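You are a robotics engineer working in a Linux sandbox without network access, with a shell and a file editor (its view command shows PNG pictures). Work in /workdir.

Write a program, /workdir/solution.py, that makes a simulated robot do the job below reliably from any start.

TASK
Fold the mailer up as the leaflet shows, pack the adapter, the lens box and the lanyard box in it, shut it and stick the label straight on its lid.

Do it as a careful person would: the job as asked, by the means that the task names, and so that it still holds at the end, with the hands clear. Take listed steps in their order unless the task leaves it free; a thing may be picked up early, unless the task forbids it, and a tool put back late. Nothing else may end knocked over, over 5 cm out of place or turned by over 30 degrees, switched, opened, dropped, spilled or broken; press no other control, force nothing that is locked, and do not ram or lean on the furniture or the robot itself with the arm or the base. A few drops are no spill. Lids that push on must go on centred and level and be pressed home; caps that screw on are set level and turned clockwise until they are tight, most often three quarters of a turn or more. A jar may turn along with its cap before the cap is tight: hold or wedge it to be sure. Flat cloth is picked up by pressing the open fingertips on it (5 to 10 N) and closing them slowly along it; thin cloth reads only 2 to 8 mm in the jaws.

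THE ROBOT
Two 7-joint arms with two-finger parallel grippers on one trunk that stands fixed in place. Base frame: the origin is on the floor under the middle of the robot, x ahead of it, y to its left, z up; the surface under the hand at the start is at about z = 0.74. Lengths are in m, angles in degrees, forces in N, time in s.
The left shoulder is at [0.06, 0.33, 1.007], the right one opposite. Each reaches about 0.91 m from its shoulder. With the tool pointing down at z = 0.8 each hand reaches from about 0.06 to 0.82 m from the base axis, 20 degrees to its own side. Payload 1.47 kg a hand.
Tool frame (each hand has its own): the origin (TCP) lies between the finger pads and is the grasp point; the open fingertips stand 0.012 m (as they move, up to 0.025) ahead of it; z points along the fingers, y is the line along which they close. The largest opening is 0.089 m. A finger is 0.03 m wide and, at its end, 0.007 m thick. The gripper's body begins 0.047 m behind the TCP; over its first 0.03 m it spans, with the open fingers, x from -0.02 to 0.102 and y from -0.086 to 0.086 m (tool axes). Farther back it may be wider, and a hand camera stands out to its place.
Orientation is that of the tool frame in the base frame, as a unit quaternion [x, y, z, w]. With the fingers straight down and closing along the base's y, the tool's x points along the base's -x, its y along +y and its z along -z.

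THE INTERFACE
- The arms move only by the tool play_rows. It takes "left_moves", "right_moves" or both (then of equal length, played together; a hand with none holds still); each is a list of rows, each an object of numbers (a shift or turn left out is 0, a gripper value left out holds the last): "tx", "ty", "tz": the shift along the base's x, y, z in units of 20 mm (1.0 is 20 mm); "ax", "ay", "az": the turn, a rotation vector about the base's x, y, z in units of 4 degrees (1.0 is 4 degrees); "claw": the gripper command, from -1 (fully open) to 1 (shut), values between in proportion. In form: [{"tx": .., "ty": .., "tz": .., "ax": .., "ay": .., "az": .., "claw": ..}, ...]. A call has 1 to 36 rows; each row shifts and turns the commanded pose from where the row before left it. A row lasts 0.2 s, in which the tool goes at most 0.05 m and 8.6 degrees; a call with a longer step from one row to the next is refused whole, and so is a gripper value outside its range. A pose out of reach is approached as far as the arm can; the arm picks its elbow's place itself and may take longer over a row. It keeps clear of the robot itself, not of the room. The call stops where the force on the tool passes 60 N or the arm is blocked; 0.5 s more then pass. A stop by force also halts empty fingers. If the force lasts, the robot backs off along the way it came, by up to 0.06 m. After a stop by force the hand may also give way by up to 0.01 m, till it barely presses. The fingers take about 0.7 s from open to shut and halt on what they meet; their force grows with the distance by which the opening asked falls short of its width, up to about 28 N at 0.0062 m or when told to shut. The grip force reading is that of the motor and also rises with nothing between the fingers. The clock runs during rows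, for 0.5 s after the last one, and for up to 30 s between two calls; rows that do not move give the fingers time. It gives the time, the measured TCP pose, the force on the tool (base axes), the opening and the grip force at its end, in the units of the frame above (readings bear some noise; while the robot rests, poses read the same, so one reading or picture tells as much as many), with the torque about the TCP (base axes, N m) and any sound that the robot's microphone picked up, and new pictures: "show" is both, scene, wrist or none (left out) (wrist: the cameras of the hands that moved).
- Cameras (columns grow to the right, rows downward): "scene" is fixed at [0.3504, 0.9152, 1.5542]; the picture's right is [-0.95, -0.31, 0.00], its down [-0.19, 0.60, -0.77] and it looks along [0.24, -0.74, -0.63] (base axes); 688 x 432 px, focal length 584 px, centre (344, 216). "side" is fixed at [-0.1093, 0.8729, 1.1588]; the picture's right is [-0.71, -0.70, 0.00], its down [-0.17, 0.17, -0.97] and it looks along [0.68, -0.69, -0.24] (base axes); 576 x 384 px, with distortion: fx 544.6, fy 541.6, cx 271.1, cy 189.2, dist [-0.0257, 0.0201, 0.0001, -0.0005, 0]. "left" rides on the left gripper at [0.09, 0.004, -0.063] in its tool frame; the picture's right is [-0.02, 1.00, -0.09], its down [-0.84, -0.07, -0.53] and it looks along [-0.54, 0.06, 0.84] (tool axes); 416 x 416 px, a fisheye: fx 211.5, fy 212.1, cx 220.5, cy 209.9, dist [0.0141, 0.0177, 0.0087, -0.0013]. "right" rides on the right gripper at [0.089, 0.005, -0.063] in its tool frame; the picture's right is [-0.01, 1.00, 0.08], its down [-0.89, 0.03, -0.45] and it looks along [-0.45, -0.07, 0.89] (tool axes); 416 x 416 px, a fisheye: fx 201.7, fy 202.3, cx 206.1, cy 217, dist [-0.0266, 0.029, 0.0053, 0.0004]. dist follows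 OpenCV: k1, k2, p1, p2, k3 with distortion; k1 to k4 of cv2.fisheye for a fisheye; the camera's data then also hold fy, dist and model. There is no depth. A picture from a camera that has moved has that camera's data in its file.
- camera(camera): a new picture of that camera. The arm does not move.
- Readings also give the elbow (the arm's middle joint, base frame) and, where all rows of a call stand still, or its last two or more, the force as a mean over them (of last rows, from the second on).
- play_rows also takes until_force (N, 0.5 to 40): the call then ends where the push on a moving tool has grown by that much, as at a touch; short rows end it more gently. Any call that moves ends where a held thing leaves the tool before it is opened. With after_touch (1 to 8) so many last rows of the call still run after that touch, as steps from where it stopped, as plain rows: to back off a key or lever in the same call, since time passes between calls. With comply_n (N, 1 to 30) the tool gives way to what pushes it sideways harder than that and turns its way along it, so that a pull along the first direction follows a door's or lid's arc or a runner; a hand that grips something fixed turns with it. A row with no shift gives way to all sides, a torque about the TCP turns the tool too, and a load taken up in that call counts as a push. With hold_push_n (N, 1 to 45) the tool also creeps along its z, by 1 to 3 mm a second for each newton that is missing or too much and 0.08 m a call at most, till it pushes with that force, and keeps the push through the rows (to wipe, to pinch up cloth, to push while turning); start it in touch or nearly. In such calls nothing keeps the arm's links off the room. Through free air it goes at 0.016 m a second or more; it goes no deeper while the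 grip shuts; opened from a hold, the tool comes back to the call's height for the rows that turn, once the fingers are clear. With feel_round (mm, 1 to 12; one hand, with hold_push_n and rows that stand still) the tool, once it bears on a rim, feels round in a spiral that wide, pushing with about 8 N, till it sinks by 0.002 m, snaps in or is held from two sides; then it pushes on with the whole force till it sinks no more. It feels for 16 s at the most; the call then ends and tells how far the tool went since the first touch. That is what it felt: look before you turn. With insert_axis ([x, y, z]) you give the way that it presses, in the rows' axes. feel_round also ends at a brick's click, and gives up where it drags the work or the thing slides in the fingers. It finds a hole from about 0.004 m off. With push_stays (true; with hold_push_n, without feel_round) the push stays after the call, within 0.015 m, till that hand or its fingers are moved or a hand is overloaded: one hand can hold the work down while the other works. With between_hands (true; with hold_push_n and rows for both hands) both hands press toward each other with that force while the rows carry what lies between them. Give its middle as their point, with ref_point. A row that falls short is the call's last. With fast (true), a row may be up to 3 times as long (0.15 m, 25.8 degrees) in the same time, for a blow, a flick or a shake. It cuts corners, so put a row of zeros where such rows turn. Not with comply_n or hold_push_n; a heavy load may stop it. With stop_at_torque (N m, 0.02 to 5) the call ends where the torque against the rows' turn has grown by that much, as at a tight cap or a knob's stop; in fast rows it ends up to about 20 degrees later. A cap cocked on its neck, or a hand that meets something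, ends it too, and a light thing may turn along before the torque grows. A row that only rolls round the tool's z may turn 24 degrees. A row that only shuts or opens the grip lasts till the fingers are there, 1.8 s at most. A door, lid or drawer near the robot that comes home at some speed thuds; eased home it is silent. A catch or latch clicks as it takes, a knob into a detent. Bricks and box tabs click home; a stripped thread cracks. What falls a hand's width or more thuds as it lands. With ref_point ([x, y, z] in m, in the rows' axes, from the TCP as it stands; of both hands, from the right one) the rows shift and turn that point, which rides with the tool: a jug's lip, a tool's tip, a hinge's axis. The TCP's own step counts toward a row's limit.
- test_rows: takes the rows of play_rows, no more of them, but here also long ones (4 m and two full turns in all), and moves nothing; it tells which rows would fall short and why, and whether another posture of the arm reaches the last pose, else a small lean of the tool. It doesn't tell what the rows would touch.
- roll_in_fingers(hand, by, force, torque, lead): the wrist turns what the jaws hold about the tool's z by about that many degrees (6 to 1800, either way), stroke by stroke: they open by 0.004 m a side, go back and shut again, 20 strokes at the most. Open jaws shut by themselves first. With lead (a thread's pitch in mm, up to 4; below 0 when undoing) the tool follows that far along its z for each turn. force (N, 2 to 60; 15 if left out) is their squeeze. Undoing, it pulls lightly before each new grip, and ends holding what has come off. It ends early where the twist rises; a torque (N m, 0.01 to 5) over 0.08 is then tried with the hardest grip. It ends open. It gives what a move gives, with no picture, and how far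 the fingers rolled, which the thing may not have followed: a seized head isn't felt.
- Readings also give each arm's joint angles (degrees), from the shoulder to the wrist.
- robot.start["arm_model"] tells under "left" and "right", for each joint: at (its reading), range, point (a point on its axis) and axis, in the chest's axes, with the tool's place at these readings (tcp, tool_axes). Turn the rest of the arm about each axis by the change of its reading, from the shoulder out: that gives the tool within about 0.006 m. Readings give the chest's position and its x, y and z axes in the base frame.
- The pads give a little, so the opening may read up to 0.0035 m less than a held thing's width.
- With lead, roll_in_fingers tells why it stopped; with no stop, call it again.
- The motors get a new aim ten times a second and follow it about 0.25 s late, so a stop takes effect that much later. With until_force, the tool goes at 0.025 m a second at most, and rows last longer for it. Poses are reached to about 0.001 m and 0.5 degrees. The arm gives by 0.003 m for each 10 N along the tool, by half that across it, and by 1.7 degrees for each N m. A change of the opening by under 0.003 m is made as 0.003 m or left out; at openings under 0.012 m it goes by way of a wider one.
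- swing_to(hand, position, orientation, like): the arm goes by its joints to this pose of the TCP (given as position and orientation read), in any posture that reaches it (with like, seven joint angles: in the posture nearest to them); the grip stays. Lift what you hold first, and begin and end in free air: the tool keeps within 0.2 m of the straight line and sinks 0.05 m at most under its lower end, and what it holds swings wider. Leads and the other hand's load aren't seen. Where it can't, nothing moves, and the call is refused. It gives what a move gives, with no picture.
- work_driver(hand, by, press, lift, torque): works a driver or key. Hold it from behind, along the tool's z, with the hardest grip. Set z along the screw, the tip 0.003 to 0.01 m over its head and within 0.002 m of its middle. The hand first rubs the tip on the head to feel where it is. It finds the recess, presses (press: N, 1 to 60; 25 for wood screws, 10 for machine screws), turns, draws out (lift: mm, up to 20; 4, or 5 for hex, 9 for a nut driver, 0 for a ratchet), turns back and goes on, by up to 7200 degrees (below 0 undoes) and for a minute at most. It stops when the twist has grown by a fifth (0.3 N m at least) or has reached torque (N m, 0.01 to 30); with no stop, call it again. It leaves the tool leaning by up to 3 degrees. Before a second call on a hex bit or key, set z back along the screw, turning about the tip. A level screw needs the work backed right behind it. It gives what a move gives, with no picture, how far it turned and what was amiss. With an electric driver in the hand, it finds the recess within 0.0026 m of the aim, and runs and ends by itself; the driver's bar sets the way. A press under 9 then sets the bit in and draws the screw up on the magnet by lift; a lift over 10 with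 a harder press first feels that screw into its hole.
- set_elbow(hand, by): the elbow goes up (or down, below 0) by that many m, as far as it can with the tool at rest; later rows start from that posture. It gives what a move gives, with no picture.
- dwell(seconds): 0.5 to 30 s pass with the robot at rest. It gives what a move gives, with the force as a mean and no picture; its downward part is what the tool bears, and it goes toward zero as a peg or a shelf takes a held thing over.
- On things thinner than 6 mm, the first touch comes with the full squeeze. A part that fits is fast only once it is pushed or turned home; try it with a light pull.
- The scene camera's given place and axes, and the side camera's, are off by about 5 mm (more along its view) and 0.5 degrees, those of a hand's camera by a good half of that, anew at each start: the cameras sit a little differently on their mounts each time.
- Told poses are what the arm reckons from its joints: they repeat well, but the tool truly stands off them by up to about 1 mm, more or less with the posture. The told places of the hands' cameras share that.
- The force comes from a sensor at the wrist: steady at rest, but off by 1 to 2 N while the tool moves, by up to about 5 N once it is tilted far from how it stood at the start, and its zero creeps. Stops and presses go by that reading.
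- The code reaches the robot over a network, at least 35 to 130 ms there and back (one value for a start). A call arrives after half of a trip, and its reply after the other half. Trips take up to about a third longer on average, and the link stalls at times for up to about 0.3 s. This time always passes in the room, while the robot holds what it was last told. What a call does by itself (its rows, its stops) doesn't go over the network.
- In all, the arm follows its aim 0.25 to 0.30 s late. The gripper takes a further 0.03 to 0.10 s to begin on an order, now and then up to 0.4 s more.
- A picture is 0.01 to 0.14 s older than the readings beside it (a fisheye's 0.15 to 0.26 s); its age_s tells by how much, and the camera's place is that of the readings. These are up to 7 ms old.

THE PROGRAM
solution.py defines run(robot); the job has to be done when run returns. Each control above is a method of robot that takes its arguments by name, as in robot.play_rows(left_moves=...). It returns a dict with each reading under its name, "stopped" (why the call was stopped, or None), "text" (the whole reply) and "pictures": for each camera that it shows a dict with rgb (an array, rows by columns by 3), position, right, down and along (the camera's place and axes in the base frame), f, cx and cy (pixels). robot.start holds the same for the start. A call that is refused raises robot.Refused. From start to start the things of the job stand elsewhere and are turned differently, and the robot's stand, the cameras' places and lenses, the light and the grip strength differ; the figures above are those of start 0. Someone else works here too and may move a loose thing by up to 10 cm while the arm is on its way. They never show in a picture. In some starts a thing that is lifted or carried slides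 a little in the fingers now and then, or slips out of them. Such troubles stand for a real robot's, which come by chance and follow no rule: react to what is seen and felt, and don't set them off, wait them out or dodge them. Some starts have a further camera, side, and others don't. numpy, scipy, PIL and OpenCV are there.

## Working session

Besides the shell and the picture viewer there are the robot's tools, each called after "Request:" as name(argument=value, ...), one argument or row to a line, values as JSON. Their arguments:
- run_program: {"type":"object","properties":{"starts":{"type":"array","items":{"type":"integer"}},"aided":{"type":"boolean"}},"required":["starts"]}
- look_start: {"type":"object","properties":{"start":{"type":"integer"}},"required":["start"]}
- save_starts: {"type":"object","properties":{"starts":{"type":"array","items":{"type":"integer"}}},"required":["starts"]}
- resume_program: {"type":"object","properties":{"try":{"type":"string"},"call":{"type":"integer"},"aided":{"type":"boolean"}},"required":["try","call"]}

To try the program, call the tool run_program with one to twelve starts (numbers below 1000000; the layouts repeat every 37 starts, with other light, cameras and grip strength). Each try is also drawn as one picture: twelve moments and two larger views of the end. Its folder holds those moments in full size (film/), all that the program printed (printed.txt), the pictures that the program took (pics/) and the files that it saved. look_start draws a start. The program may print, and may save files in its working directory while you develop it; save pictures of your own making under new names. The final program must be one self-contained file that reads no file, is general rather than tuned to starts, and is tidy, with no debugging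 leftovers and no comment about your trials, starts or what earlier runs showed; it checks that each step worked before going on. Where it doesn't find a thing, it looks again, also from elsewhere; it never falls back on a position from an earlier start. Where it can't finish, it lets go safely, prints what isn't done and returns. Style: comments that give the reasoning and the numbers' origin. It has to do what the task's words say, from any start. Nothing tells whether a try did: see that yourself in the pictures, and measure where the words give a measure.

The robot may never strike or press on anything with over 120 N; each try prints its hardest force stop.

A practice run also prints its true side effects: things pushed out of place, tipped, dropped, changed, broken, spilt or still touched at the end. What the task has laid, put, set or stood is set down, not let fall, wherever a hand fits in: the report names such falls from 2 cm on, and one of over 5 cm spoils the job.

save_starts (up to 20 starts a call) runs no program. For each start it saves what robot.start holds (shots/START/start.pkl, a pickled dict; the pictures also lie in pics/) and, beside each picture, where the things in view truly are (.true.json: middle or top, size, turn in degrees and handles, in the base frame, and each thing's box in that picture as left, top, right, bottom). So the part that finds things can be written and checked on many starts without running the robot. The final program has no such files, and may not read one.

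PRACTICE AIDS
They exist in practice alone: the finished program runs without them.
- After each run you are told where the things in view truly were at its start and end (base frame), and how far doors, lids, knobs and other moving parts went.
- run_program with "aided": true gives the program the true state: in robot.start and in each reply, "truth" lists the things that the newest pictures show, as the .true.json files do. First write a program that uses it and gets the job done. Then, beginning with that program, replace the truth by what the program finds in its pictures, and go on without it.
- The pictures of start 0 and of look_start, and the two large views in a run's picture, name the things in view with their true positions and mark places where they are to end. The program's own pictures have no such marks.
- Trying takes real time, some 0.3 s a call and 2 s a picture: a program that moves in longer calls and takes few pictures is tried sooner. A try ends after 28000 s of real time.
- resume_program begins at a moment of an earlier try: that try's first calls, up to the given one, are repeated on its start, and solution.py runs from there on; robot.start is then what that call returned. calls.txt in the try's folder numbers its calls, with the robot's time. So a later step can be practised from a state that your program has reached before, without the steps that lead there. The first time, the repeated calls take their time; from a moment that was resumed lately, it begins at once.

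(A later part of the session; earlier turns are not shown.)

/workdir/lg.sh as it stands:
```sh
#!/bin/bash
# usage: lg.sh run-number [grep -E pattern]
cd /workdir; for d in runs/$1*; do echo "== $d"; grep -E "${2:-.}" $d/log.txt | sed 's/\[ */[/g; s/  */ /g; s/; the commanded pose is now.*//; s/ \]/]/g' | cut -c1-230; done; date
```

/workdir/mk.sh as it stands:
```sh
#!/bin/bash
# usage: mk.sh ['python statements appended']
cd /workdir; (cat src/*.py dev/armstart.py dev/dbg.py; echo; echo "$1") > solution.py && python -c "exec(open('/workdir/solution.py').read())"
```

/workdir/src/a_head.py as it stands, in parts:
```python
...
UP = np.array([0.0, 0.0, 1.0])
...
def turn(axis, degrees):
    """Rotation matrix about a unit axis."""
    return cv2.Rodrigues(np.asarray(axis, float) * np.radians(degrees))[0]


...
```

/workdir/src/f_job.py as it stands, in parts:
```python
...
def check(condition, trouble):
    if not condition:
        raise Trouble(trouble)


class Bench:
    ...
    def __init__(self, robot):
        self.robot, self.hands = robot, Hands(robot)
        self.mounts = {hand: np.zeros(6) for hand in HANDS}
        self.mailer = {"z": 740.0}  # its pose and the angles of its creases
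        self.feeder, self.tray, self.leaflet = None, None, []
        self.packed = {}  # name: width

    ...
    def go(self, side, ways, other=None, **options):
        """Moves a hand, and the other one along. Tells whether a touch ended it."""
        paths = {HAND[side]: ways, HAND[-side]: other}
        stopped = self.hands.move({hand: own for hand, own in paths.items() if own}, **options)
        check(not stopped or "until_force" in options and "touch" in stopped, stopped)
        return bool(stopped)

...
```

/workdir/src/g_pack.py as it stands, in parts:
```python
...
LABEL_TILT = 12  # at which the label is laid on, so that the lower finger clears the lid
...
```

```bash
cd /workdir && cat src/g_pack.py dev/armstart.py dev/dbg.py
```

```text
# ---------------------------------------------------------------- packing

PACK_LEAN = -12  # leaning toward its camera keeps the hand off the upright lid
PACK_V = 3.0  # the tuck needs the room along the front wall
SLACK = 5.0  # by which the jaws open to let go between neighbours
WALL_ROOM = 62.0  # farther out, the outer finger's link would meet the side wall


class Packing(Bench):
    """The left hand lays the three things side by side across the mailer."""

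    def floor(self, values):
        """The height of what a thing stands on."""
        place = frame_of(values).origin
        if np.all(np.abs(self.frame.local(place)[:2]) < (HALF_U, HALF_V)):
            return self.table + CARD
        on_tray = np.all(np.abs(frame_of(self.tray).local(place)[:2]) < size_of(self.tray)[:2] / 2)
        return self.table + TRAY_FLOOR * on_tray

    def find_item(self, name, views=()):
        values, views = self.find(name, self.lookouts([-1], views), name, block_shape,
                                  sized(self.table + TRAY_FLOOR, ITEMS[name]), ITEM_SPREADS, 15)
        values["z"] = self.floor(values)
        return fit_edges(views, name, block_shape, values, ITEM_SPREADS, values).values

    def over_item(self, frame, lean, height, back=0.0, opening=0.0, **details):
        """The jaws across a frame's u, with their tips so high, and drawn back so far."""
        tool = aim(-90, 0, lean)
        return self.at(-1, height * UP - back * tool[:, 2], tool, opening, frame, **details)

    def choose_grip(self, item):
        """The frame, lean and width of the grip that the box needs or, where
        that is out of reach, of one that leans far toward the shoulder."""
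        arm = self.hands.arms["left"]
        for lean, quarter in ((PACK_LEAN, 0), (25, 0), (25, 90), (45, 0), (45, 90), (60, 0), (60, 90)):
            options = []
            for half in (0, 180):
                frame = Frame(frame_of(item).origin, item["yaw"] + quarter + half)
                postures = [arm.posture(*self.over_item(frame, lean, height)[:2]) for height in (10, 105)]
                if all(miss < 1 and abs(joints[6]) < 172 for joints, miss in postures):
                    options.append((abs(postures[0][0][6]), half, frame))
            if options:
                return min(options)[2], lean, item["length" if quarter else "width"]
        raise Trouble("it lies out of reach")

    def pick(self, name):
        """Takes a thing by its upper part, looking again from just above it.
        Returns the grip's frame, lean and height, and the width felt."""
        self.park(-1)
        item = self.find_item(name, [self.look(-1)])
        for _ in range(4):
            frame, lean, width = self.choose_grip(item)
            self.travel(-1, self.over_item(frame, lean, 15, 70, width + 11), 125)
            seen, item = item, self.find_item(name, [self.look(-1)])
            turned = wrap(item["yaw"] - seen["yaw"], 180)
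            if np.linalg.norm(frame_of(item).origin - frame.origin) < 12 and abs(turned) < 12:
                break
        else:
            raise Trouble(f"the {name} keeps moving")
        frame, height = Frame(frame_of(item).origin, frame.yaw + turned), max(ITEMS[name][2] - 13, 8)
        jaws = partial(self.over_item, frame, lean, height)
        self.go(-1, [jaws(40, width + 11)])
        check(not self.go(-1, [jaws(0, width + 11)], until_force=6), f"the fingers met something beside the {name}")
        self.go(-1, [jaws(0, width)._replace(opening=width - 6), PAUSE]); self.note('gripped ' + name, -1)
        felt = self.hands.opening("left")
        check(felt > width - 5, f"the {name} is not in the jaws")
        self.go(-1, [Way(self.hands.command["left"].position + 45 * UP, rows=3)], carrying=True)
        return frame, lean, height, felt

    def set_down(self, frame, lean, height, width):
        jaws = partial(self.over_item, frame, lean)
        self.go(-1, [jaws(height + 14, 0, width, rows=4)._replace(opening=None)], carrying=True)
        self.go(-1, [jaws(height - 2, 0, width, rows=8)._replace(opening=None)], until_force=3); self.note('set', -1)
        self.go(-1, [Way(self.hands.position("left")), Way(opening=width + SLACK + 1), PAUSE])
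        self.go(-1, [jaws(height + 25, 0, width + SLACK + 1, rows=3), jaws(height + 25, 65, width + SLACK + 1)])

    def fetch_nearer(self, frame, lean, height, width):
        """Sets a far thing down on the clearest table in easy reach."""
        facing, _ = self.facing(-1, frame.origin)
        spot = Frame(self.plan.free_spot(self.frame), facing.yaw + 180)
        self.travel(-1, self.over_item(spot, lean, height + 50, 0, width)._replace(opening=None), 0, carrying=True)
        self.set_down(spot, lean, height, width)

    def slot(self, u, v=PACK_V):
        return Frame(self.frame.point((u, v, CARD)), self.mailer["yaw"])

    def over_box(self, u, height=102, v=-10, opening=None):
        """The left hand above the mailer's walls and in front of its lid."""
        way = self.over_item(self.slot(u, v), PACK_LEAN, height, 0, 40 if opening is None else opening)
        return way._replace(opening=opening)

    def watch_box(self):
        self.travel(1, self.at(1, (225, 0, 130), aim(180, 30)))
        return self.locate(1, "front", "back", "lid")

    def in_box(self, view, name):
        """A thing's pose and size if it is seen in the mailer, else None."""
        values, match = search([view], name, boxed_shape(self.mailer), sized(self.table + CARD, ITEMS[name]),
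                               ITEM_SPREADS, 20)
        if match > 0.4 and np.all(np.abs(self.frame.local(frame_of(values).origin)[:2]) < (70, 20)):
            return values
        return None

    def pack(self, name):
        """The first two go to the right and the left end, the last between them."""
        frame, lean, height, width = self.pick(name)
        if lean != PACK_LEAN:
            self.fetch_nearer(frame, lean, height, width)
            frame, lean, height, width = self.pick(name)
        u = (WALL_ROOM - width / 2, width / 2 - WALL_ROOM, self.gap_middle())[len(self.packed)]
        self.travel(-1, self.over_box(-210, v=-40), 120, carrying=True)
        self.watch_box()
        self.go(-1, [self.over_box(-130, v=-20), self.over_box(u)], stride=30, carrying=True); self.note('over', -1)
        self.set_down(self.slot(u), PACK_LEAN, height, width)
        self.packed[name] = width
        if len(self.packed) == 2:
            self.make_room()
        self.go(-1, [self.over_box(u), self.over_box(-130, v=-20), self.over_box(-210, v=-40)])
        check(self.in_box(self.watch_box(), name), f"the {name} is not in the mailer")

    def gap_middle(self):
        right, left = [*self.packed.values(), 0, 0][:2]
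        return (left - right) / 2

    def make_room(self):
        """Opening the jaws between the first two pushes them nearer to the walls
        than a hand could set them, so that the last fits with a finger on each side."""
        u, wide = self.gap_middle(), 2 * (72 - FINGER[1]) - sum(self.packed.values())
        self.go(-1, [self.over_box(u, opening=0), self.over_box(u, 36, PACK_V, 0)])
        check(not self.go(-1, [self.over_box(u, 14, PACK_V, 0)], until_force=5), "there is no gap in the mailer")
        self.go(-1, [self.over_box(u, 14, PACK_V, opening) for opening in arc(8, wide, 6)]
                + [PAUSE, self.over_box(u, 14, PACK_V, wide - 6), self.over_box(u, 40, PACK_V, wide - 6),
                   self.over_box(u, opening=wide - 6)]); self.note('spread', -1)


# ---------------------------------------------------------------- the label

LABEL_TILT = 12  # at which the label is laid on, so that the lower finger clears the lid


def label_grip(skew):
    """Fingertips and tool in the label's frame, for a level pinch of its front
    right corner from the front (skew 0), the right (90) or between. The lower
    finger stays in front of the peeling bar, which begins at v = -6."""
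    tool = turn(UP, skew) @ aim(0, 0, -84)
    return vec(35 - 6 * sin(skew) - 5 * sin(2 * skew), -8.5 - FINGER[0] * sin(skew), 0), tool


class Labelling(Bench):
    """The right hand brings the label and the left one presses it on."""

    def find_label(self):
        """From in front of the feeder, the white label has the dark all round it."""
        for _ in range(3):
            label = frame_of(self.feeder)
            self.travel(1, self.at(1, (0, -150, 110), aim(90, 0, -25), OPEN, label))
            self.feeder, _ = self.find("label", self.lookouts([1], [self.look(1)]), "dark", feeder_shape,
                                       self.feeder, FEEDER_SPREADS, 50)
            if np.linalg.norm(frame_of(self.feeder).origin - label.origin) < 15:
                break
        return Frame(frame_of(self.feeder).point(LABEL_HEIGHT * UP), self.feeder["yaw"])

    def peel_label(self):
        """Pulled by its middle, the label clings harder than the feeder weighs;
        lifted by a corner it peels off with a few newtons."""
        label, arm = self.find_label(), self.hands.arms["right"]

        def jaws(skew, back=0.0, z=0.0, opening=0.0, roll=0.0, **details):
            tip, tool = label_grip(skew)
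            tool = turn((0, -1, 0), roll) @ tool
            return self.at(1, tip + z * UP - back * tool[:, 2], tool, opening, label, **details)

        def unease(skew):
            """The elbow should be neither stretched nor folded up; the side suits the box best."""
            joints, miss = arm.posture(*jaws(skew, 40)[:2])
            return 10 * miss + abs(joints[3] - 105) - skew / 4

        self.skew = min(range(0, 91, 15), key=unease)
        jaws = partial(jaws, self.skew)
        print("skew", self.skew)
        self.travel(1, jaws(50, 30, 20), 200)
        self.go(1, [jaws(45, -4, 20), jaws(0, 0, 20, rows=5), jaws(rows=4), PAUSE]); self.note('pinched', 1)
        idle = self.hands.force("right")
        for lift in (2, 4, 6, 9, 12):
            self.go(1, [jaws(0, lift, roll=lift / 3, rows=3), PAUSE]); self.note('lift', 1)
            check(np.linalg.norm(self.hands.force("right") - idle) < 12, "the label does not peel off")
        self.go(1, [jaws(20, 70)], stride=15, carrying=True)

    def stick_label(self):
        tip, tool = label_grip(self.skew)
        tilt = turn(turn(UP, self.skew) @ (-1, 0, 0), LABEL_TILT - 6)

        def jaws(z, back=0.0, opening=0.0, **details):
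            turned = turn(UP, -askew) @ tilt
            place = (turned @ tip - off) * (1, 1, 0) + (LABEL_U, 0, BOX_TOP + z)
            return self.at(1, place - back * (turned @ tool)[:, 2], turned @ tool, opening, **details)

        def dab(u, v, z, **details):
            return self.at(-1, (-LABEL_U - u, v, BOX_TOP + z), aim(180, 10, 5), corner=DOWN, **details)

        def pressing(u, v):
            return [dab(u, v, 15), dab(u, v, 1, rows=3), dab(u, v, -1, push=7 * DOWN, rows=2), stay(1)]

        askew, off = 0.0, np.zeros(3)
        tilt = turn(turn(UP, self.skew) @ (-1, 0, 0), LABEL_TILT)
        self.travel(-1, self.at(-1, (90, 10, 150), aim(180, 20)))
        self.locate(-1)
        self.travel(1, jaws(35), 170, carrying=True); self.note('over', -1)
        expected = {"u": LABEL_U, "v": 0.0, "turn": 0.0, "height": BOX_TOP + 35 - (tilt @ tip)[2], "tilt": tilt}
        seen = fit([self.look(-1)], "card", labelled_shape, {**self.mailer, **expected}, {"u": 6, "v": 6, "turn": 6})
        print("held", seen.match, [seen.values[k] for k in ("u", "v", "turn")])
        askew, off = seen.values["turn"], vec(seen.values["u"] - LABEL_U, seen.values["v"], 0)
        self.go(1, [jaws(35), jaws(15, rows=4), PAUSE], carrying=True); self.note('laid', -1)
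        self.go(-1, [dab(-40, 20, 60)] + pressing(-24, 20)); self.note('tacked', -1)
        self.go(1, [jaws(15, 0, 8), jaws(15, 35, 8, rows=4), jaws(70, 60, 8)]); self.note('off', -1)
        self.go(-1, [dab(-24, 20, 15, rows=2)])
        self.park(1)
        for u, v in ((0, 10), (26, 18), (24, -18), (-24, -18)):
            self.go(-1, pressing(u, v) + [dab(u, v, 15, rows=2)])
        self.go(-1, [self.at(-1, (90, 10, 150), aim(180, 20))]); self.note('end', -1)
        expected.update(height=BOX_TOP, tilt=np.eye(3))
        seen = fit([self.look(-1)], "card", labelled_shape, {**self.mailer, **expected},
                   {**MAILER_SPREADS, "u": 6, "v": 6, "turn": 6})
        print("stuck", seen.match, [seen.values[k] for k in ("u", "v", "turn")])


# ---------------------------------------------------------------- the job

class Job(Folding, Packing, Labelling):
    def steps(self):
        return [("find the things", self.survey),
                ("lay the blank ready", self.place_blank),
                ("raise the front wall", self.raise_front),
                ("crease the front wall", self.crease_front),
                ("raise the back wall", self.raise_back),
                ("crease the back wall", self.crease_back),
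                ("fold the left side", self.fold_left),
                ("fold the right side", self.fold_right),
                *((f"pack the {name}", partial(self.pack, name)) for name in ITEMS),
                ("fold the right wing", partial(self.fold_wing, 1)),
                ("fold the left wing", partial(self.fold_wing, -1)),
                ("crease the tuck", self.crease_tuck),
                ("shut the lid", self.shut_lid),
                ("peel the label off", self.peel_label),
                ("stick the label on", self.stick_label)]
ARM_START={'arm_model': {'left': {'at': [-38.01, -15.47, -11.89, 122.51, -3.23, 72.74, 131.5], 'range': [[-175.0, 175.0], [-116.0, 118.0], [-175.0, 175.0], [-3.0, 181.0], [-175.0, 175.0], [-95.0, 178.0], [-175.0, 175.0]], 'point': [[0.06, 0.33, 0.0], [0.06, 0.33, 0.0], [-0.0016, 0.2819, 0.2824], [0.0308, 0.3209, 0.2961], [0.2594, 0.586, 0.2679], [0.2594, 0.586, 0.2679], [0.3097, 0.6428, 0.1708]], 'axis': [[0.0, 0.0, -1.0], [-0.6158, 0.7879, 0.0], [0.2101, 0.1642, -0.9638], [-0.7591, 0.6487, -0.0549], [-0.6325, -0.715, 0.2979], [-0.7492, 0.6624, -0.0011], [-0.0001, 0.0016, 1.0]], 'slides': [False, False, False, False, False, False, False], 'tcp': [0.3097, 0.6425, 0.021], 'tool_axes': [[-1.0, -0.0003, -0.0001], [-0.0003, 1.0, -0.0016], [0.0001, -0.0016, -1.0]]}, 'right': {'at': [-12.13, 21.32, 44.41, 93.15, -15.55, 71.9, -144.8], 'range': [[-175.0, 175.0], [-116.0, 118.0], [-175.0, 175.0], [-3.0, 181.0], [-175.0, 175.0], [-95.0, 178.0], [-175.0, 175.0]], 'point': [[0.06, -0.33, 0.0], [0.06, -0.33, 0.0], [0.1641, -0.3524, 0.2729], [0.206, -0.3238, 0.2593], [0.503, -0.1398, 0.2239], [0.503, -0.1398, 0.2239], [0.5652, -0.0961, 0.1269]], 'axis': [[0.0, 0.0, 1.0], [0.2101, 0.9777, 0.0], [0.3555, -0.0764, 0.9316], [-0.4872, 0.8354, 0.2544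], [0.777, 0.5476, -0.3105], [-0.5762, 0.8173, -0.0004], [0.0004, -0.0002, -1.0]], 'slides': [False, False, False, False, False, False, False], 'tcp': [0.5652, -0.0961, -0.0229], 'tool_axes': [[-1.0, 0.0002, -0.0004], [0.0002, 1.0, -0.0002], [0.0004, -0.0002, -1.0]]}}}
ARM_START['chest position']=[-0.0001, -0.0002, 1.0069]


# ---- dev only
import builtins, time, pickle, traceback
np.set_printoptions(precision=1,suppress=True,linewidth=250,legacy='1.25')
def print(*a):
    def f(x):
        if isinstance(x,float): return round(x,2)
        if isinstance(x,(list,tuple)): return [f(y) for y in x]
        return x
    with open('log.txt','a') as o: builtins.print(*map(f,a),file=o)
def myname(n): return n[7:].replace('wall top','top').replace(' wall','').replace(' flap','').replace('lid wing','wing')
def short(n): return {'front':'F','back':'B','lid':'lid','tuck':'tuck'}.get(n) or ''.join(w[0] for w in n.split()).upper()
class Spy:
    def __init__(s,robot):
        s.r=robot; s.start=dict(robot.start); s.start.setdefault('arm_model',ARM_START['arm_model']); s.Refused=robot.Refused
        s.n=0; s.T={}; s.take(robot.start); s.last=s.start; s.J=[]
        if 'left_position' not in s.start: s.start.update(s.dwell(seconds=0.5))
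    def take(s,r):
        if r.get('truth'): s.fresh=set()
        for t in r.get('truth') or []: s.T[t['name']]=t; s.fresh.add(t['name'])
    def __getattr__(s,name):
        def f(**kw):
            try: r=getattr(s.r,name)(**kw)
            except s.Refused as e: print(f'  [{s.n}] REFUSED',name,str(e)[:120]); raise
            s.n+=1; s.take(r)
            if name=='swing_to': print(f'  [{s.n}] swing',kw['hand'],np.int32(s.last[kw['hand']+'_joint angles']),np.int32(r[kw['hand']+'_joint angles']))
            if 'clock' in r: s.last=r; s.J.append(np.r_[r['left_joint angles'],r['right_joint angles']])
            if name=='camera': s.pic=r['pictures']
            if r.get('stopped') and 'as much as was asked' not in r['stopped']: print(f'  [{s.n}] STOP',r['stopped'][:130])
            ex=[l for l in r['text'].split('\n') if not l.startswith(('left_','right_','left joints','right joints','chest','clock','stop','taken'))]
            if ex: print(f'  [{s.n}] {name}:',str(ex)[:300])
            return r
        return f
    def angles(s): return {myname(n):t['now'] for n,t in s.T.items() if 'now' in t and n.startswith('mailer') and n in s.fresh}
    def frame(s):
        m=s.T['mailer']; o=1000*np.array(m['centre'])
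        if not 'z0' in s.__dict__: s.z0=np.mean([1000*m['foot_top_z'][0],o[2]-1.4,1000*m['foot_top_z'][1]-2.8])
        o[2]=s.z0; return Frame(o,m['yaw'])
class Dev(Job):
    shots=[]
    def aided(s): return 'mailer' in s.robot.T
    def things(s):
        S=s.robot; F=S.frame(); out=[]
        for n in (*ITEMS,'label'):
            if n in S.fresh and (s.stage>=8 if n!='label' else s.stage>=15):
                t=S.T[n]; p=F.local(1000*np.array(t['centre']))
                if abs(p[0])<100 or n=='label': out.append(f"{n[:3]}{np.int32(np.round(p))}y{wrap(t['yaw']-F.yaw,180):.0f}t{t['tilt']}")
        return ' '.join(out)
    def state(s):
        S=s.robot; F=S.frame(); d=F.local(s.frame.origin)
        return (f"d{np.r_[d[:2],wrap(s.frame.yaw-F.yaw)]} t{S.T['mailer']['tilt']} "
            +' '.join(f"{short(n)}={a:.0f}"+(f"({s.mailer[n]:.0f})" if n in s.free else '') for n,a in sorted(S.angles().items()) if abs(a-s.mailer.get(n,0))>4 or n in s.free)+' '+s.things())
    def note(s,label,side):
        S=s.robot; out=[]; s.free=()
        if s.aided() and NOTES: S.camera(camera=HAND[side])
        F=S.frame() if s.aided() else s.frame
        for h in HANDS:
            f=s.hands.force(h)
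            if h==HAND[side] or np.linalg.norm(f)>4: out+=[h[0].upper(),np.int32(np.round(F.local(s.hands.fingertips(h)))),f'w{s.hands.opening(h):.1f}',np.int32(np.round(f@F.axes))]
        print(' ',S.n,label,*out,s.state() if s.aided() and NOTES else '')
    def look(s,side):
        v=super().look(side); S=s.robot; h=HAND[side]
        s.shots.append(dict(n=S.n,stage=s.stage,hand=h,picture=S.pic[h],reply={k:x for k,x in s.hands.reply.items() if k not in('pictures','truth')},mount=s.mounts[h],prior=dict(s.mailer),T=dict(S.T),free=s.free))
        return v
    def locate(s,side,*creases):
        s.free=creases; b=s.frame; v=super().locate(side,*creases)
        g=v.edges('card',mailer_shape(s.mailer,v),2)[3]
        print(' ',s.robot.n,'loc',HAND[side][0],f'm{np.mean(np.abs(g)<1.5):.2f} moved',np.int32(np.round(np.r_[b.local(s.frame.origin)[:2],s.frame.yaw-b.yaw])),s.state() if s.aided() else ' '.join(f'{short(n)}({s.mailer[n]:.0f})' for n in creases))
        return v
    def touch_blank(s,side):
        z=super().touch_blank(side); print('  touch',z,'seen',s.table,'true',s.robot.frame().origin[2] if s.aided() else 0); return z
NOTES=True; FIRST=0; LAST=99; LOAD=None
def run(robot):
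    S=Spy(robot); J=Dev(S); J.free=(); t0=time.time()
    if LOAD:
        d=pickle.load(open(LOAD,'rb')); S.T=d.pop('T'); S.z0=d.pop('z0'); S.n=d.pop('n'); S.fresh=set(); J.hands.command={h:Way(*w) for h,w in d.pop('command').items()}
        if 'plan' in d: P=Floorplan.__new__(Floorplan); P.__dict__.update(d['plan']); d['plan']=P
        J.__dict__.update(d)
    try:
        for J.stage,(name,step) in list(enumerate(J.steps()))[FIRST:LAST+1]:
            print(f'## {J.stage} {name} call {S.n} t={S.last["clock"]:.0f}'); S.J=[]
            step()
            if S.J:
                A=np.abs(np.array(S.J)); lim=[f"{'LR'[k]}J{j+1}={A[:,7*k+j].max():.0f}" for k in (0,1) for j,m in ((3,160),(6,168)) if A[:,7*k+j].max()>m]+[f"{'LR'[k]}J4min={A[:,7*k+3].min():.0f}" for k in (0,1) if A[:,7*k+3].min()<50]
                if lim: print('  limits',*lim)
            if J.stage in(1,7): print('  pose',J.frame.origin,J.frame.yaw)
            d={k:v for k,v in J.__dict__.items() if k not in('robot','hands')}
            if d.get('plan'): d['plan']=d['plan'].__dict__
            pickle.dump(dict(d,T=S.T,z0=S.__dict__.get('z0',740),n=S.n,command={h:tuple(w) for h,w in J.hands.command.items()}),open(f'state{J.stage+1}.pkl','wb'))
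        print('DONE',S.last['clock'],time.time()-t0)
    except Exception as e:
        print('FAILED',repr(e)[:200] if isinstance(e,Trouble) else traceback.format_exc()[-900:])
        for h in HANDS: S.camera(camera=h)
        if J.aided() and 'x' in J.mailer: J.note('fail',-1)
    finally: pickle.dump(J.shots,open('shots.pkl','wb'))
```

```bash
cd /workdir && grep -rh "as much as was asked" runs/*/calls.txt runs/*/log.txt 2>/dev/null | head -3; grep -rh "touch" runs/*/log.txt runs/*/printed.txt 2>/dev/null | head -5; ./mk.sh && echo ok
```

```text
  stopped: stopped in row 8 (left hand): touch
touch L [-150.    -0.1   -1. ] [-0.4 -0.2  0.6] R [  60.1 -114.8  175.2] [ 0.2 -0.2  0.1] M[0.585, -0.047, 0.741] y-89.0 t0 
ok
```

```bash
cd /workdir && grep -rn "as much as was asked" --include=* . 2>/dev/null | grep -v "^./solution\|\.py:" | head -3 | cut -c1-400; grep -rh "stopped" runs/*/calls.txt runs/*/printed.txt runs/*/log.txt | sed 's/[0-9.]\+/N/g' | sort | uniq -c | sort -rn | head -20 | cut -c1-400; head -5 runs/063*/calls.txt; ls runs/063*|head -20
```

```text
./runs/004_start0/printed.txt:20:  stopped: stopped in row 11 (left hand): the force on the tool changed by as much as was asked; the commanded pose now lies on the row's line, as far along as the tool got
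./runs/004_start0/printed.txt:25:stopped in row 11 (left hand): the force on the tool changed by as much as was asked; the commanded pose now lies on the row's line, as far along as the tool got
./runs/004_start0/printed.txt:28:  stopped: stopped in row 13 (right hand): the force on the tool changed by as much as was asked; the commanded pose now lies on the row's line, as far along as the tool got
     12   [N] STOP stopped in row N (right hand): the held thing left the tool; the commanded pose is now the measured one
      5   [N] STOP stopped in row N (right hand): the force on the tool passed its limit at N N (the readings are from after the stop); the commanded pose is now the me
      5   [N] STOP stopped in row N (left hand): the held thing left the tool; the commanded pose is now the measured one
      4   [N] STOP stopped in row N (left hand): the arm was blocked (hand on something outside); the commanded pose is now the measured one
      2   stopped: stopped in row N (right hand): the force on the tool changed by as much as was asked; the commanded pose now lies on the row's line, as far along as the tool got
      2   stopped: stopped in row N (left hand): the force on the tool changed by as much as was asked; the commanded pose now lies on the row's line, as far along as the tool got
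      2   [N] STOP stopped in row N (left hand): the force on the tool passed its limit at N N (the readings are from after the stop); the commanded pose is now the mea
      2   [N] STOP stopped in row N (left hand): the force on the tool passed its limit at N N (the readings are from after the stop); the commanded pose is now the me
      2   [N] STOP stopped in row N (left hand): the arm was blocked; the commanded pose is now the measured one
      1 stopped in row N (left hand): the force on the tool changed by as much as was asked; the commanded pose now lies on the row's line, as far along as the tool got
      1 dict_keys(['stopped', 'text', 'taken', 'truth', 'pictures'])
      1   stopped: stopped in row N (right hand): the held thing left the tool; the commanded pose is now the measured one
      1   stopped: stopped in row N (left hand): touch
      1   stopped: stopped in row N (left hand): the force on the tool passed its limit at N N (the readings are from after the stop); the commanded pose is now the measured one
      1   [N] STOP stopped in row N (left hand): the arm was blocked (arm near the other arm); the commanded pose is now the measured one
==> runs/063_start14/calls.txt <==
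1 5.8 s play_rows
2 6.9 s play_rows
3 13.0 s play_rows
4 14.4 s swing_to
5 15.4 s play_rows

==> runs/063_start31/calls.txt <==
1 5.4 s play_rows
2 6.7 s swing_to
3 7.7 s play_rows
4 13.1 s play_rows
5 14.6 s swing_to

==> runs/063_start35/calls.txt <==
1 5.4 s play_rows
2 6.8 s swing_to
3 7.8 s play_rows
4 13.4 s play_rows
5 14.4 s play_rows

==> runs/063_start44/calls.txt <==
1 5.5 s play_rows
2 6.8 s swing_to
3 7.8 s play_rows
4 13.7 s play_rows
5 15.0 s swing_to

==> runs/063_start8/calls.txt <==
1 5.4 s play_rows
2 6.5 s play_rows
3 12.6 s play_rows
4 13.6 s play_rows
5 14.7 s dwell
runs/063_start14:
calls.txt
film
film.png
log.txt
pics
printed.txt
shots.pkl
solution.py

runs/063_start31:
calls.txt
film
film.png
log.txt
pics
printed.txt
shots.pkl
solution.py
```

```bash
cd /workdir && python - <<'E'
import re
p='src/f_job.py'; s=open(p).read()
s=s.replace('''check(not stopped or "until_force" in options and "touch" in stopped, stopped)''','''check(not stopped or "as much as was asked" in stopped, stopped)''')
s=s.replace('''        self.feeder, self.tray, self.leaflet = None, None, []
''','''        self.feeder, self.tray, self.leaflet, self.plan = None, None, [], None
''')
open(p,'w').write(s)
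p='src/g_pack.py'; s=open(p).read()
s=s.replace('''        tilt = turn(turn(UP, self.skew) @ (-1, 0, 0), LABEL_TILT - 6)
''','''        tilt = turn(turn(UP, self.skew) @ (-1, 0, 0), LABEL_TILT)
''')
s=s.replace('''        askew, off = 0.0, np.zeros(3)
        tilt = turn(turn(UP, self.skew) @ (-1, 0, 0), LABEL_TILT)
''','''        askew, off = 0.0, np.zeros(3)
''')
open(p,'w').write(s)
E
./mk.sh 'LAST=3' && echo ok
```

```text
ok
```

Request:
run_program(
  starts=[0,3,7,24],
  aided=true,
)

```text
start 0: the program ran to its end; ended at 120 s after 71 calls; force stops 0; side effects: wo box front is still touched; picture: runs/064_start0/film.png
truly, at the start (base frame, m): mailer middle [0.585, -0.047, 0.741], turned -89.0 degrees; adapter middle [0.747, 0.438, 0.756], turned 23.0 degrees; mailer inside top [0.589, -0.047, 0.743], turned -89.0 degrees; lens box middle [0.664, 0.383, 0.754], turned 123.0 degrees; lanyard box middle [0.58, 0.317, 0.752], turned 15.0 degrees; label middle [0.601, -0.356, 0.815], turned -122.0 degrees; mailer front wall middle [0.509, -0.048, 0.741], turned to 0.0 degrees (shut 90.0, open 0.0); mailer right outer wall middle [0.586, -0.169, 0.741], turned to -0.0 degrees (shut 90.0, open 0.0); mailer right front ear middle [0.512, -0.158, 0.741], turned to -0.0 degrees (shut 90.0, open 0.0); mailer back wall middle [0.66, -0.045, 0.741], turned to -0.0 degrees (shut 90.0, open 0.0); mailer right wall top middle [0.587, -0.201, 0.741], turned to -0.0 degrees (shut 90.0, open 0.0); mailer right back ear middle [0.66, -0.155, 0.741], turned to 0.0 degrees (shut 90.0, open 0.0); mailer right inner wall middle [0.587, -0.233, 0.741], turned to -0.0 degrees (shut 90.0, open 0.0); mailer left front ear middle [0.509, 0.062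, 0.741], turned to -0.0 degrees (shut 90.0, open 0.0); mailer left outer wall middle [0.583, 0.076, 0.741], turned to -0.0 degrees (shut 90.0, open 0.0); mailer lid middle [0.734, -0.044, 0.741], turned to -0.0 degrees (shut 90.0, open 0.0)
truly, at the end (base frame, m): mailer middle [0.551, -0.014, 0.745], turned -90.0 degrees; adapter middle [0.747, 0.438, 0.756], turned 23.0 degrees; mailer inside top [0.555, -0.014, 0.746], turned -90.0 degrees; lens box middle [0.664, 0.383, 0.754], turned 123.0 degrees; lanyard box middle [0.58, 0.317, 0.752], turned 15.0 degrees; label middle [0.601, -0.356, 0.815], turned -122.0 degrees; mailer front wall middle [0.495, -0.014, 0.775], turned to 67.0 degrees (shut 90.0, open 0.0); mailer right front ear middle [0.496, -0.124, 0.774], turned to 0.0 degrees (shut 90.0, open 0.0); mailer right outer wall middle [0.551, -0.136, 0.745], turned to 0.8 degrees (shut 90.0, open 0.0); mailer right inner wall middle [0.552, -0.2, 0.747], turned to 0.5 degrees (shut 90.0, open 0.0); mailer right wall top middle [0.551, -0.169, 0.746], turned to 0.7 degrees (shut 90.0, open 0.0); mailer left front ear middle [0.494, 0.096, 0.774], turned to -0.2 degrees (shut 90.0, open 0.0); mailer back wall middle [0.626, -0.014, 0.741], turned to 3.6 degrees (shut 90.0, open 0.0); mailer right back ear middle [0.625, -0.124, 0.742], turned to 1.2 degrees (shut 90.0, open 0.0); mailer left outer wall middle [0.55, 0.109, 0.745], turned to 0.3 degrees (shut 90.0, open 0.0); mailer left wall top middle [0.55, 0.141, 0.745], turned to 1.1 degrees (shut 90.0, open 0.0)
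truly, parts that move: mailer front wall turns from 90 (shut) to 0 (open) degrees: 0 at the start, 0 to 67 on the way, 67 at the end; mailer right outer wall turns from 90 (shut) to 0 (open) degrees: -0 at the start, -3.4 to 3.4 on the way, 0.8 at the end; mailer right front ear turns from 90 (shut) to 0 (open) degrees: -0 at the start, -0 to -0 on the way, 0 at the end; mailer back wall turns from 90 (shut) to 0 (open) degrees: -0 at the start, -0 to 3.6 on the way, 3.6 at the end; mailer right wall top turns from 90 (shut) to 0 (open) degrees: -0 at the start, -0.7 to 1.6 on the way, 0.7 at the end; mailer right back ear turns from 90 (shut) to 0 (open) degrees: 0 at the start, 0 to 1.2 on the way, 1.2 at the end; mailer right inner wall turns from 90 (shut) to 0 (open) degrees: -0 at the start, -1.6 to 2.5 on the way, 0.5 at the end; mailer left front ear turns from 90 (shut) to 0 (open) degrees: -0 at the start, -0.2 to 0.6 on the way, -0.2 at the end

start 3: the program ran to its end; ended at 121 s after 70 calls; force stops 0; side effects: wo box front is still touched; picture: runs/064_start3/film.png
truly, at the start (base frame, m): mailer middle [0.532, 0.009, 0.741], turned -115.0 degrees; adapter middle [0.497, 0.399, 0.756], turned 119.0 degrees; mailer inside top [0.535, 0.008, 0.743], turned -115.0 degrees; lens box middle [0.401, 0.361, 0.755], turned 22.0 degrees; lanyard box middle [0.597, 0.384, 0.752], turned -85.0 degrees; label middle [0.628, -0.334, 0.815], turned -52.0 degrees; mailer right front ear middle [0.418, -0.058, 0.741], turned to -0.0 degrees (shut 90.0, open 0.0); mailer right outer wall middle [0.479, -0.101, 0.741], turned to -0.0 degrees (shut 90.0, open 0.0); mailer right wall top middle [0.466, -0.131, 0.741], turned to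 -0.0 degrees (shut 90.0, open 0.0); mailer front wall middle [0.464, 0.042, 0.741], turned to 0.0 degrees (shut 90.0, open 0.0); mailer right inner wall middle [0.452, -0.159, 0.741], turned to -0.0 degrees (shut 90.0, open 0.0); mailer right back ear middle [0.552, -0.122, 0.741], turned to 0.0 degrees (shut 90.0, open 0.0); mailer back wall middle [0.6, -0.023, 0.741], turned to -0.0 degrees (shut 90.0, open 0.0); picking tray middle [0.505, 0.377, 0.744], turned -78.0 degrees; mailer right lid wing middle [0.623, -0.147, 0.741], turned to 0.0 degrees (shut 90.0, open 0.0); mailer left front ear middle [0.512, 0.14, 0.741], turned to -0.0 degrees (shut 90.0, open 0.0)
truly, at the end (base frame, m): mailer middle [0.492, 0.014, 0.744], turned -90.0 degrees; adapter middle [0.497, 0.399, 0.756], turned 119.0 degrees; mailer inside top [0.496, 0.014, 0.746], turned -90.0 degrees; lens box middle [0.401, 0.361, 0.755], turned 22.0 degrees; lanyard box middle [0.597, 0.384, 0.752], turned -85.0 degrees; label middle [0.628, -0.334, 0.815], turned -52.0 degrees; mailer front wall middle [0.44, 0.014, 0.776], turned to 75.0 degrees (shut 90.0, open 0.0); mailer right front ear middle [0.44, -0.096, 0.774], turned to 0.0 degrees (shut 90.0, open 0.0); mailer right outer wall middle [0.492, -0.109, 0.745], turned to 0.6 degrees (shut 90.0, open 0.0); mailer right inner wall middle [0.492, -0.172, 0.746], turned to 0.3 degrees (shut 90.0, open 0.0); mailer left front ear middle [0.44, 0.124, 0.774], turned to 0.6 degrees (shut 90.0, open 0.0); mailer right wall top middle [0.492, -0.141, 0.745], turned to -0.0 degrees (shut 90.0, open 0.0); mailer back wall middle [0.567, 0.014, 0.741], turned to 3.4 degrees (shut 90.0, open 0.0); mailer right back ear middle [0.566, -0.096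, 0.742], turned to 1.4 degrees (shut 90.0, open 0.0); mailer left outer wall middle [0.492, 0.136, 0.745], turned to 0.4 degrees (shut 90.0, open 0.0); mailer left back ear middle [0.566, 0.124, 0.742], turned to 1.3 degrees (shut 90.0, open 0.0)
truly, parts that move: mailer right front ear turns from 90 (shut) to 0 (open) degrees: -0 at the start, -0 to -0 on the way, 0 at the end; mailer right outer wall turns from 90 (shut) to 0 (open) degrees: -0 at the start, -3.7 to 3.6 on the way, 0.6 at the end; mailer right wall top turns from 90 (shut) to 0 (open) degrees: -0 at the start, -0.8 to 1.5 on the way, -0 at the end; mailer front wall turns from 90 (shut) to 0 (open) degrees: 0 at the start, 0 to 75 on the way, 75 at the end; mailer right inner wall turns from 90 (shut) to 0 (open) degrees: -0 at the start, -1.7 to 2.3 on the way, 0.3 at the end; mailer right back ear turns from 90 (shut) to 0 (open) degrees: 0 at the start, 0 to 1.4 on the way, 1.4 at the end; mailer back wall turns from 90 (shut) to 0 (open) degrees: -0 at the start, -0 to 3.5 on the way, 3.4 at the end; mailer right lid wing turns from 90 (shut) to 0 (open) degrees: 0 at the start, 0 to 0 on the way, 0 at the end

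start 7: the program ran to its end; ended at 126 s after 71 calls; force stops 0; side effects: wo box front is still touched; picture: runs/064_start7/film.png
truly, at the start (base frame, m): mailer middle [0.57, -0.02, 0.736], turned 135.0 degrees; adapter middle [0.515, 0.421, 0.753], turned -135.0 degrees; mailer inside top [0.567, -0.023, 0.737], turned 135.0 degrees; lens box middle [0.52, 0.325, 0.75], turned 32.0 degrees; lanyard box middle [0.548, 0.249, 0.748], turned -102.0 degrees; label middle [0.555, -0.272, 0.81], turned -109.0 degrees; picking tray middle [0.53, 0.348, 0.74], turned 179.0 degrees; mailer back wall middle [0.516, -0.074, 0.736], turned to -0.0 degrees (shut 90.0, open 0.0); mailer lid middle [0.464, -0.125, 0.736], turned to -0.0 degrees (shut 90.0, open 0.0); mailer right lid wing middle [0.392, -0.052, 0.736], turned to 0.0 degrees (shut 90.0, open 0.0); mailer right back ear middle [0.44, 0.006, 0.736], turned to 0.0 degrees (shut 90.0, open 0.0); mailer tuck flap middle [0.414, -0.175, 0.736], turned to -0.0 degrees (shut 90.0, open 0.0); mailer right outer wall middle [0.484, 0.067, 0.736], turned to -0.0 degrees (shut 90.0, open 0.0); mailer right inner wall middle [0.439, 0.112, 0.736], turned to -0.0 degrees (shut 90.0, open 0.0); mailer right wall top middle [0.461, 0.09, 0.736], turned to -0.0 degrees (shut 90.0, open 0.0); mailer right front ear middle [0.546, 0.11, 0.736], turned to -0.0 degrees (shut 90.0, open 0.0)
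truly, at the end (base frame, m): mailer middle [0.448, -0.027, 0.739], turned -98.0 degrees; adapter middle [0.515, 0.421, 0.753], turned -135.0 degrees; mailer inside top [0.452, -0.028, 0.741], turned -98.0 degrees; lens box middle [0.52, 0.325, 0.75], turned 32.0 degrees; lanyard box middle [0.548, 0.249, 0.748], turned -102.0 degrees; label middle [0.555, -0.272, 0.81], turned -109.0 degrees; mailer front wall middle [0.396, -0.02, 0.771], turned to 73.9 degrees (shut 90.0, open 0.0); mailer right front ear middle [0.382, -0.129, 0.769], turned to 0.0 degrees (shut 90.0, open 0.0); mailer right outer wall middle [0.432, -0.149, 0.74], turned to 0.5 degrees (shut 90.0, open 0.0); mailer right inner wall middle [0.424, -0.212, 0.74], turned to 0.4 degrees (shut 90.0, open 0.0); mailer left front ear middle [0.411, 0.089, 0.769], turned to 0.1 degrees (shut 90.0, open 0.0); mailer right wall top middle [0.428, -0.181, 0.74], turned to 0.1 degrees (shut 90.0, open 0.0); mailer back wall middle [0.523, -0.037, 0.736], turned to 3.8 degrees (shut 90.0, open 0.0); mailer right back ear middle [0.507, -0.146, 0.737], turned to 1.4 degrees (shut 90.0, open 0.0); mailer left outer wall middle [0.464, 0.094, 0.739], turned to 0.3 degrees (shut 90.0, open 0.0); mailer left back ear middle [0.536, 0.072, 0.737], turned to 1.3 degrees (shut 90.0, open 0.0)
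truly, parts that move: mailer back wall turns from 90 (shut) to 0 (open) degrees: -0 at the start, -0 to 3.8 on the way, 3.8 at the end; mailer lid turns from 90 (shut) to 0 (open) degrees: -0 at the start, -0 to 0.2 on the way, 0.2 at the end; mailer right lid wing turns from 90 (shut) to 0 (open) degrees: 0 at the start, 0 to 0 on the way, 0 at the end; mailer right back ear turns from 90 (shut) to 0 (open) degrees: 0 at the start, 0 to 1.4 on the way, 1.4 at the end; mailer tuck flap turns from 90 (shut) to 0 (open) degrees: -0 at the start, -0 to -0 on the way, 0 at the end; mailer right outer wall turns from 90 (shut) to 0 (open) degrees: -0 at the start, -2.8 to 4.1 on the way, 0.5 at the end; mailer right inner wall turns from 90 (shut) to 0 (open) degrees: -0 at the start, -2.1 to 1.9 on the way, 0.4 at the end; mailer right wall top turns from 90 (shut) to 0 (open) degrees: -0 at the start, -1.1 to 1.1 on the way, 0.1 at the end

start 24: the program ran to its end; ended at 130 s after 74 calls; force stops 0; side effects: wo tray was pushed out of place; wo box front is still touched; picture: runs/064_start24/film.png
truly, at the start (base frame, m): mailer middle [0.531, -0.266, 0.747], turned -96.0 degrees; adapter middle [0.726, 0.182, 0.764], turned 27.0 degrees; mailer inside top [0.535, -0.266, 0.749], turned -96.0 degrees; lens box middle [0.65, 0.165, 0.761], turned 134.0 degrees; lanyard box middle [0.552, 0.132, 0.759], turned 21.0 degrees; label middle [0.562, -0.487, 0.821], turned -112.0 degrees; mailer right front ear middle [0.445, -0.367, 0.747], turned to -0.0 degrees (shut 90.0, open 0.0); mailer right outer wall middle [0.518, -0.387, 0.747], turned to -0.0 degrees (shut 90.0, open 0.0); mailer front wall middle [0.456, -0.257, 0.747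], turned to 0.0 degrees (shut 90.0, open 0.0); mailer right wall top middle [0.514, -0.42, 0.747], turned to -0.0 degrees (shut 90.0, open 0.0); mailer right inner wall middle [0.511, -0.451, 0.747], turned to -0.0 degrees (shut 90.0, open 0.0); mailer right back ear middle [0.592, -0.383, 0.747], turned to 0.0 degrees (shut 90.0, open 0.0); mailer back wall middle [0.606, -0.274, 0.747], turned to -0.0 degrees (shut 90.0, open 0.0); mailer left inner wall middle [0.551, -0.08, 0.747], turned to -0.0 degrees (shut 90.0, open 0.0); label feeder middle [0.611, -0.507, 0.783], turned -112.0 degrees; mailer left front ear middle [0.469, -0.148, 0.747], turned to -0.0 degrees (shut 90.0, open 0.0)
truly, at the end (base frame, m): mailer middle [0.521, -0.059, 0.751], turned -97.0 degrees; adapter middle [0.741, 0.206, 0.764], turned 8.0 degrees; mailer inside top [0.525, -0.059, 0.752], turned -97.0 degrees; lens box middle [0.663, 0.213, 0.761], turned 116.0 degrees; lanyard box middle [0.559, 0.21, 0.759], turned 3.0 degrees; label middle [0.562, -0.487, 0.821], turned -112.0 degrees; mailer front wall middle [0.464, -0.052, 0.779], turned to 66.0 degrees (shut 90.0, open 0.0); mailer right front ear middle [0.451, -0.161, 0.776], turned to -0.2 degrees (shut 90.0, open 0.0); mailer right outer wall middle [0.506, -0.18, 0.749], turned to 0.9 degrees (shut 90.0, open 0.0); mailer right inner wall middle [0.498, -0.243, 0.749], turned to 0.1 degrees (shut 90.0, open 0.0); mailer left front ear middle [0.479, 0.057, 0.779], turned to -0.2 degrees (shut 90.0, open 0.0); mailer right wall top middle [0.501, -0.212, 0.749], turned to -0.1 degrees (shut 90.0, open 0.0); mailer back wall middle [0.596, -0.068, 0.749], turned to 2.0 degrees (shut 90.0, open 0.0); mailer right back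 ear middle [0.58, -0.177, 0.748], turned to 1.4 degrees (shut 90.0, open 0.0); mailer left outer wall middle [0.537, 0.063, 0.753], turned to 0.4 degrees (shut 90.0, open 0.0); mailer left wall top middle [0.541, 0.095, 0.753], turned to 1.2 degrees (shut 90.0, open 0.0)
truly, parts that move: mailer right front ear turns from 90 (shut) to 0 (open) degrees: -0 at the start, -0.2 to 0.4 on the way, -0.2 at the end; mailer right outer wall turns from 90 (shut) to 0 (open) degrees: -0 at the start, -0 to 6.8 on the way, 0.9 at the end; mailer front wall turns from 90 (shut) to 0 (open) degrees: 0 at the start, 0 to 66 on the way, 66 at the end; mailer right wall top turns from 90 (shut) to 0 (open) degrees: -0 at the start, -1.5 to 1 on the way, -0.1 at the end; mailer right inner wall turns from 90 (shut) to 0 (open) degrees: -0 at the start, -3 to 1 on the way, 0.1 at the end; mailer right back ear turns from 90 (shut) to 0 (open) degrees: 0 at the start, 0 to 1.4 on the way, 1.4 at the end; mailer back wall turns from 90 (shut) to 0 (open) degrees: -0 at the start, -0 to 2.1 on the way, 2 at the end; mailer left inner wall turns from 90 (shut) to 0 (open) degrees: -0 at the start, -0.6 to 0.3 on the way, 0.3 at the end
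```

```bash
cd /workdir && ./lg.sh 064
```

```text
== runs/064_start0
## 0 find the things call 0 t=0
 [2] swing right [-9 -46 34 153 20 39 9] [27 -38 0 153 -21 40 40]
 [9] swing right [21 -36 -33 152 -25 31 6] [-11 -31 0 153 11 28 -19]
 [14] swing left [10 2 22 135 -3 17 2] [32 2 1 135 0 17 0]
 touch 739.93 seen 739.1 true 739.93
## 1 lay the blank ready call 41 t=69
 45 loc r m0.97 moved [0 0 0] d[-0.8 -0.7 -0.1] t0 
 50 loc r m0.96 moved [0 -1 0] d[-0.4 -0.4 0.5] t0 
 pose [553.6 -14.6 739.9] -89.52
## 2 raise the front wall call 51 t=88
 55 loc r m0.97 moved [0 0 0] d[-0.1 -0. 0.5] t0 
 [59] swing left [16 -1 25 139 -94 15 -130] [16 -1 25 138 -95 15 -129]
 62 astride L [35 -64 44] w64.3 [0 0 0] d[12.9 -1. 0.5] t16 
 64 gripped L [23 -64 68] w3.2 [1 3 3] d[10. 1.8 -0.5] t19 F=46 LO=10 
 66 down L [32 -63 25] w2.9 [2 4 -1] R [204 1 1] w84.0 [-3 -3 1] d[2. 3.9 -0.5] t1 F=46 
 [68] play_rows: ['left hand out of reach, approached as far as the arm can: row 4 (row 4: joint 7 at its end (1 is at the shoulder); short by 0.005 m and 5.0 degrees)']
FAILED Trouble('out of reach in row 4')
 71 fail L [32 -54 32] w2.9 [0 0 1] d[0.9 4. 0.5] t4 F=67 
== runs/064_start24
## 0 find the things call 0 t=0
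 [3] swing left [1 -42 23 153 7 38 19] [27 -38 -1 153 -21 40 40]
 [9] swing right [23 -38 -34 151 -28 34 9] [-10 -32 0 152 10 30 -19]
 [14] swing left [24 1 24 134 -1 19 0] [24 1 24 134 -1 19 0]
 [19] swing left [24 24 32 94 -13 65 -78] [50 20 1 95 0 63 -86]
 touch 745.42 seen 746.23 true 745.93
## 1 lay the blank ready call 42 t=72
 [44] swing left [24 36 20 77 -12 68 129] [38 34 0 77 0 67 122]
 47 loc l m0.97 moved [1 0 0] d[1. -0.6 -0.6] t0 
 52 loc l m0.98 moved [-2 0 0] d[0.4 -0.1 0.2] t0 
 [54] swing left [12 -34 -24 152 -15 30 0] [-11 -31 0 152 10 30 -19]
 pose [524.8 -58.4 745.4] -97.85
## 2 raise the front wall call 54 t=97
 58 loc r m0.96 moved [0 0 0] d[0.3 -0.1 0.3] t0 
 [62] swing left [4 -2 39 139 -99 10 -129] [22 -1 21 138 -100 10 -128]
 65 astride L [33 -62 43] w64.4 [-1 0 0] d[12.2 1.4 -0.7] t16 
 67 gripped L [22 -64 67] w2.6 [0 1 3] d[8. 2.9 -0.7] t18 F=47 LO=10 RO=7 
 69 down L [30 -63 24] w2.6 [2 2 -1] d[0.7 5. -0.7] t1 F=47 
 [71] play_rows: ['left hand out of reach, approached as far as the arm can: row 4 (row 4: joint 7 at its end (1 is at the shoulder); short by 0.006 m and 6.0 degrees)']
FAILED Trouble('out of reach in row 4')
 74 fail L [29 -57 31] w3.3 [1 -1 2] d[-1.2 3.7 -0.7] t2 F=66 
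== runs/064_start3
## 0 find the things call 0 t=0
 [2] swing right [4 -41 21 154 2 37 22] [27 -38 0 153 -21 39 40]
 [9] swing right [21 -36 -33 153 -26 31 7] [-10 -31 0 154 11 27 -20]
 touch 739.93 seen 739.23 true 739.93
## 1 lay the blank ready call 40 t=69
 44 loc r m0.95 moved [0 2 0] d[-0.1 0.7 -0.4] t0 
 49 loc r m0.98 moved [0 -1 0] d[-0.1 -0.2 0.2] t0 
 pose [493.8 15.1 739.9] -89.76
## 2 raise the front wall call 50 t=88
 54 loc r m0.97 moved [0 0 0] d[0.1 -0.1 0.3] t0 
 [58] swing left [18 -15 26 151 -90 11 -128] [44 -12 1 151 -94 17 -128]
 61 astride L [33 -63 45] w64.3 [0 0 0] d[12.1 0.7 -0.7] t16 
 63 gripped L [24 -66 66] w6.5 [0 1 1] d[10.1 1.7 -0.7] t19 F=42 LO=9 
 65 down L [31 -65 24] w5.5 [2 2 -1] d[1.1 3.8 -0.7] t1 F=43 
 [67] play_rows: ['left hand out of reach, approached as far as the arm can: row 5 (row 5: joint 7 at its end (1 is at the shoulder); short by 0.004 m and 4.0 degrees)']
FAILED Trouble('out of reach in row 5')
 70 fail L [29 -51 33] w3.1 [0 0 1] d[-0.9 1.9 0.3] t4 F=75 
== runs/064_start7
## 0 find the things call 0 t=0
 [8] swing right [8 -33 -21 154 -10 28 -3] [-10 -31 0 154 10 27 -19]
 touch 734.82 seen 735.25 true 734.93
## 1 lay the blank ready call 39 t=66
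 [41] swing right [24 28 32 94 -17 61 107] [50 25 0 94 0 60 96]
 44 loc r m0.96 moved [0 -1 0] d[0.2 0.5 -0.4] t0 
 50 loc r m0.93 moved [0 0 0] d[1. -1.1 0.5] t0 
 pose [449.8 -29.8 734.8] -97.47
## 2 raise the front wall call 51 t=94
 55 loc r m0.93 moved [0 0 0] d[0.8 -1.2 0.5] t0 
 [59] swing left [22 -15 28 152 -96 9 -124] [50 -13 1 152 -98 16 -126]
 62 astride L [35 -63 44] w64.5 [1 0 0] d[13.7 0.4 -0.5] t16 
 64 gripped L [24 -65 66] w4.1 [0 2 2] d[10.4 2. -0.5] t19 F=45 LO=10 RO=4 
 66 down L [31 -64 24] w2.7 [1 3 -1] d[2.1 4. -0.5] t1 F=46 
 [68] play_rows: ['left hand out of reach, approached as far as the arm can: row 5 (row 5: joint 7 at its end (1 is at the shoulder); short by 0.005 m and 5.0 degrees)']
FAILED Trouble('out of reach in row 5')
 71 fail L [32 -52 33] w2.7 [0 0 1] d[2.4 2.1 0.5] t4 F=74 
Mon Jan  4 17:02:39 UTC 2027
```

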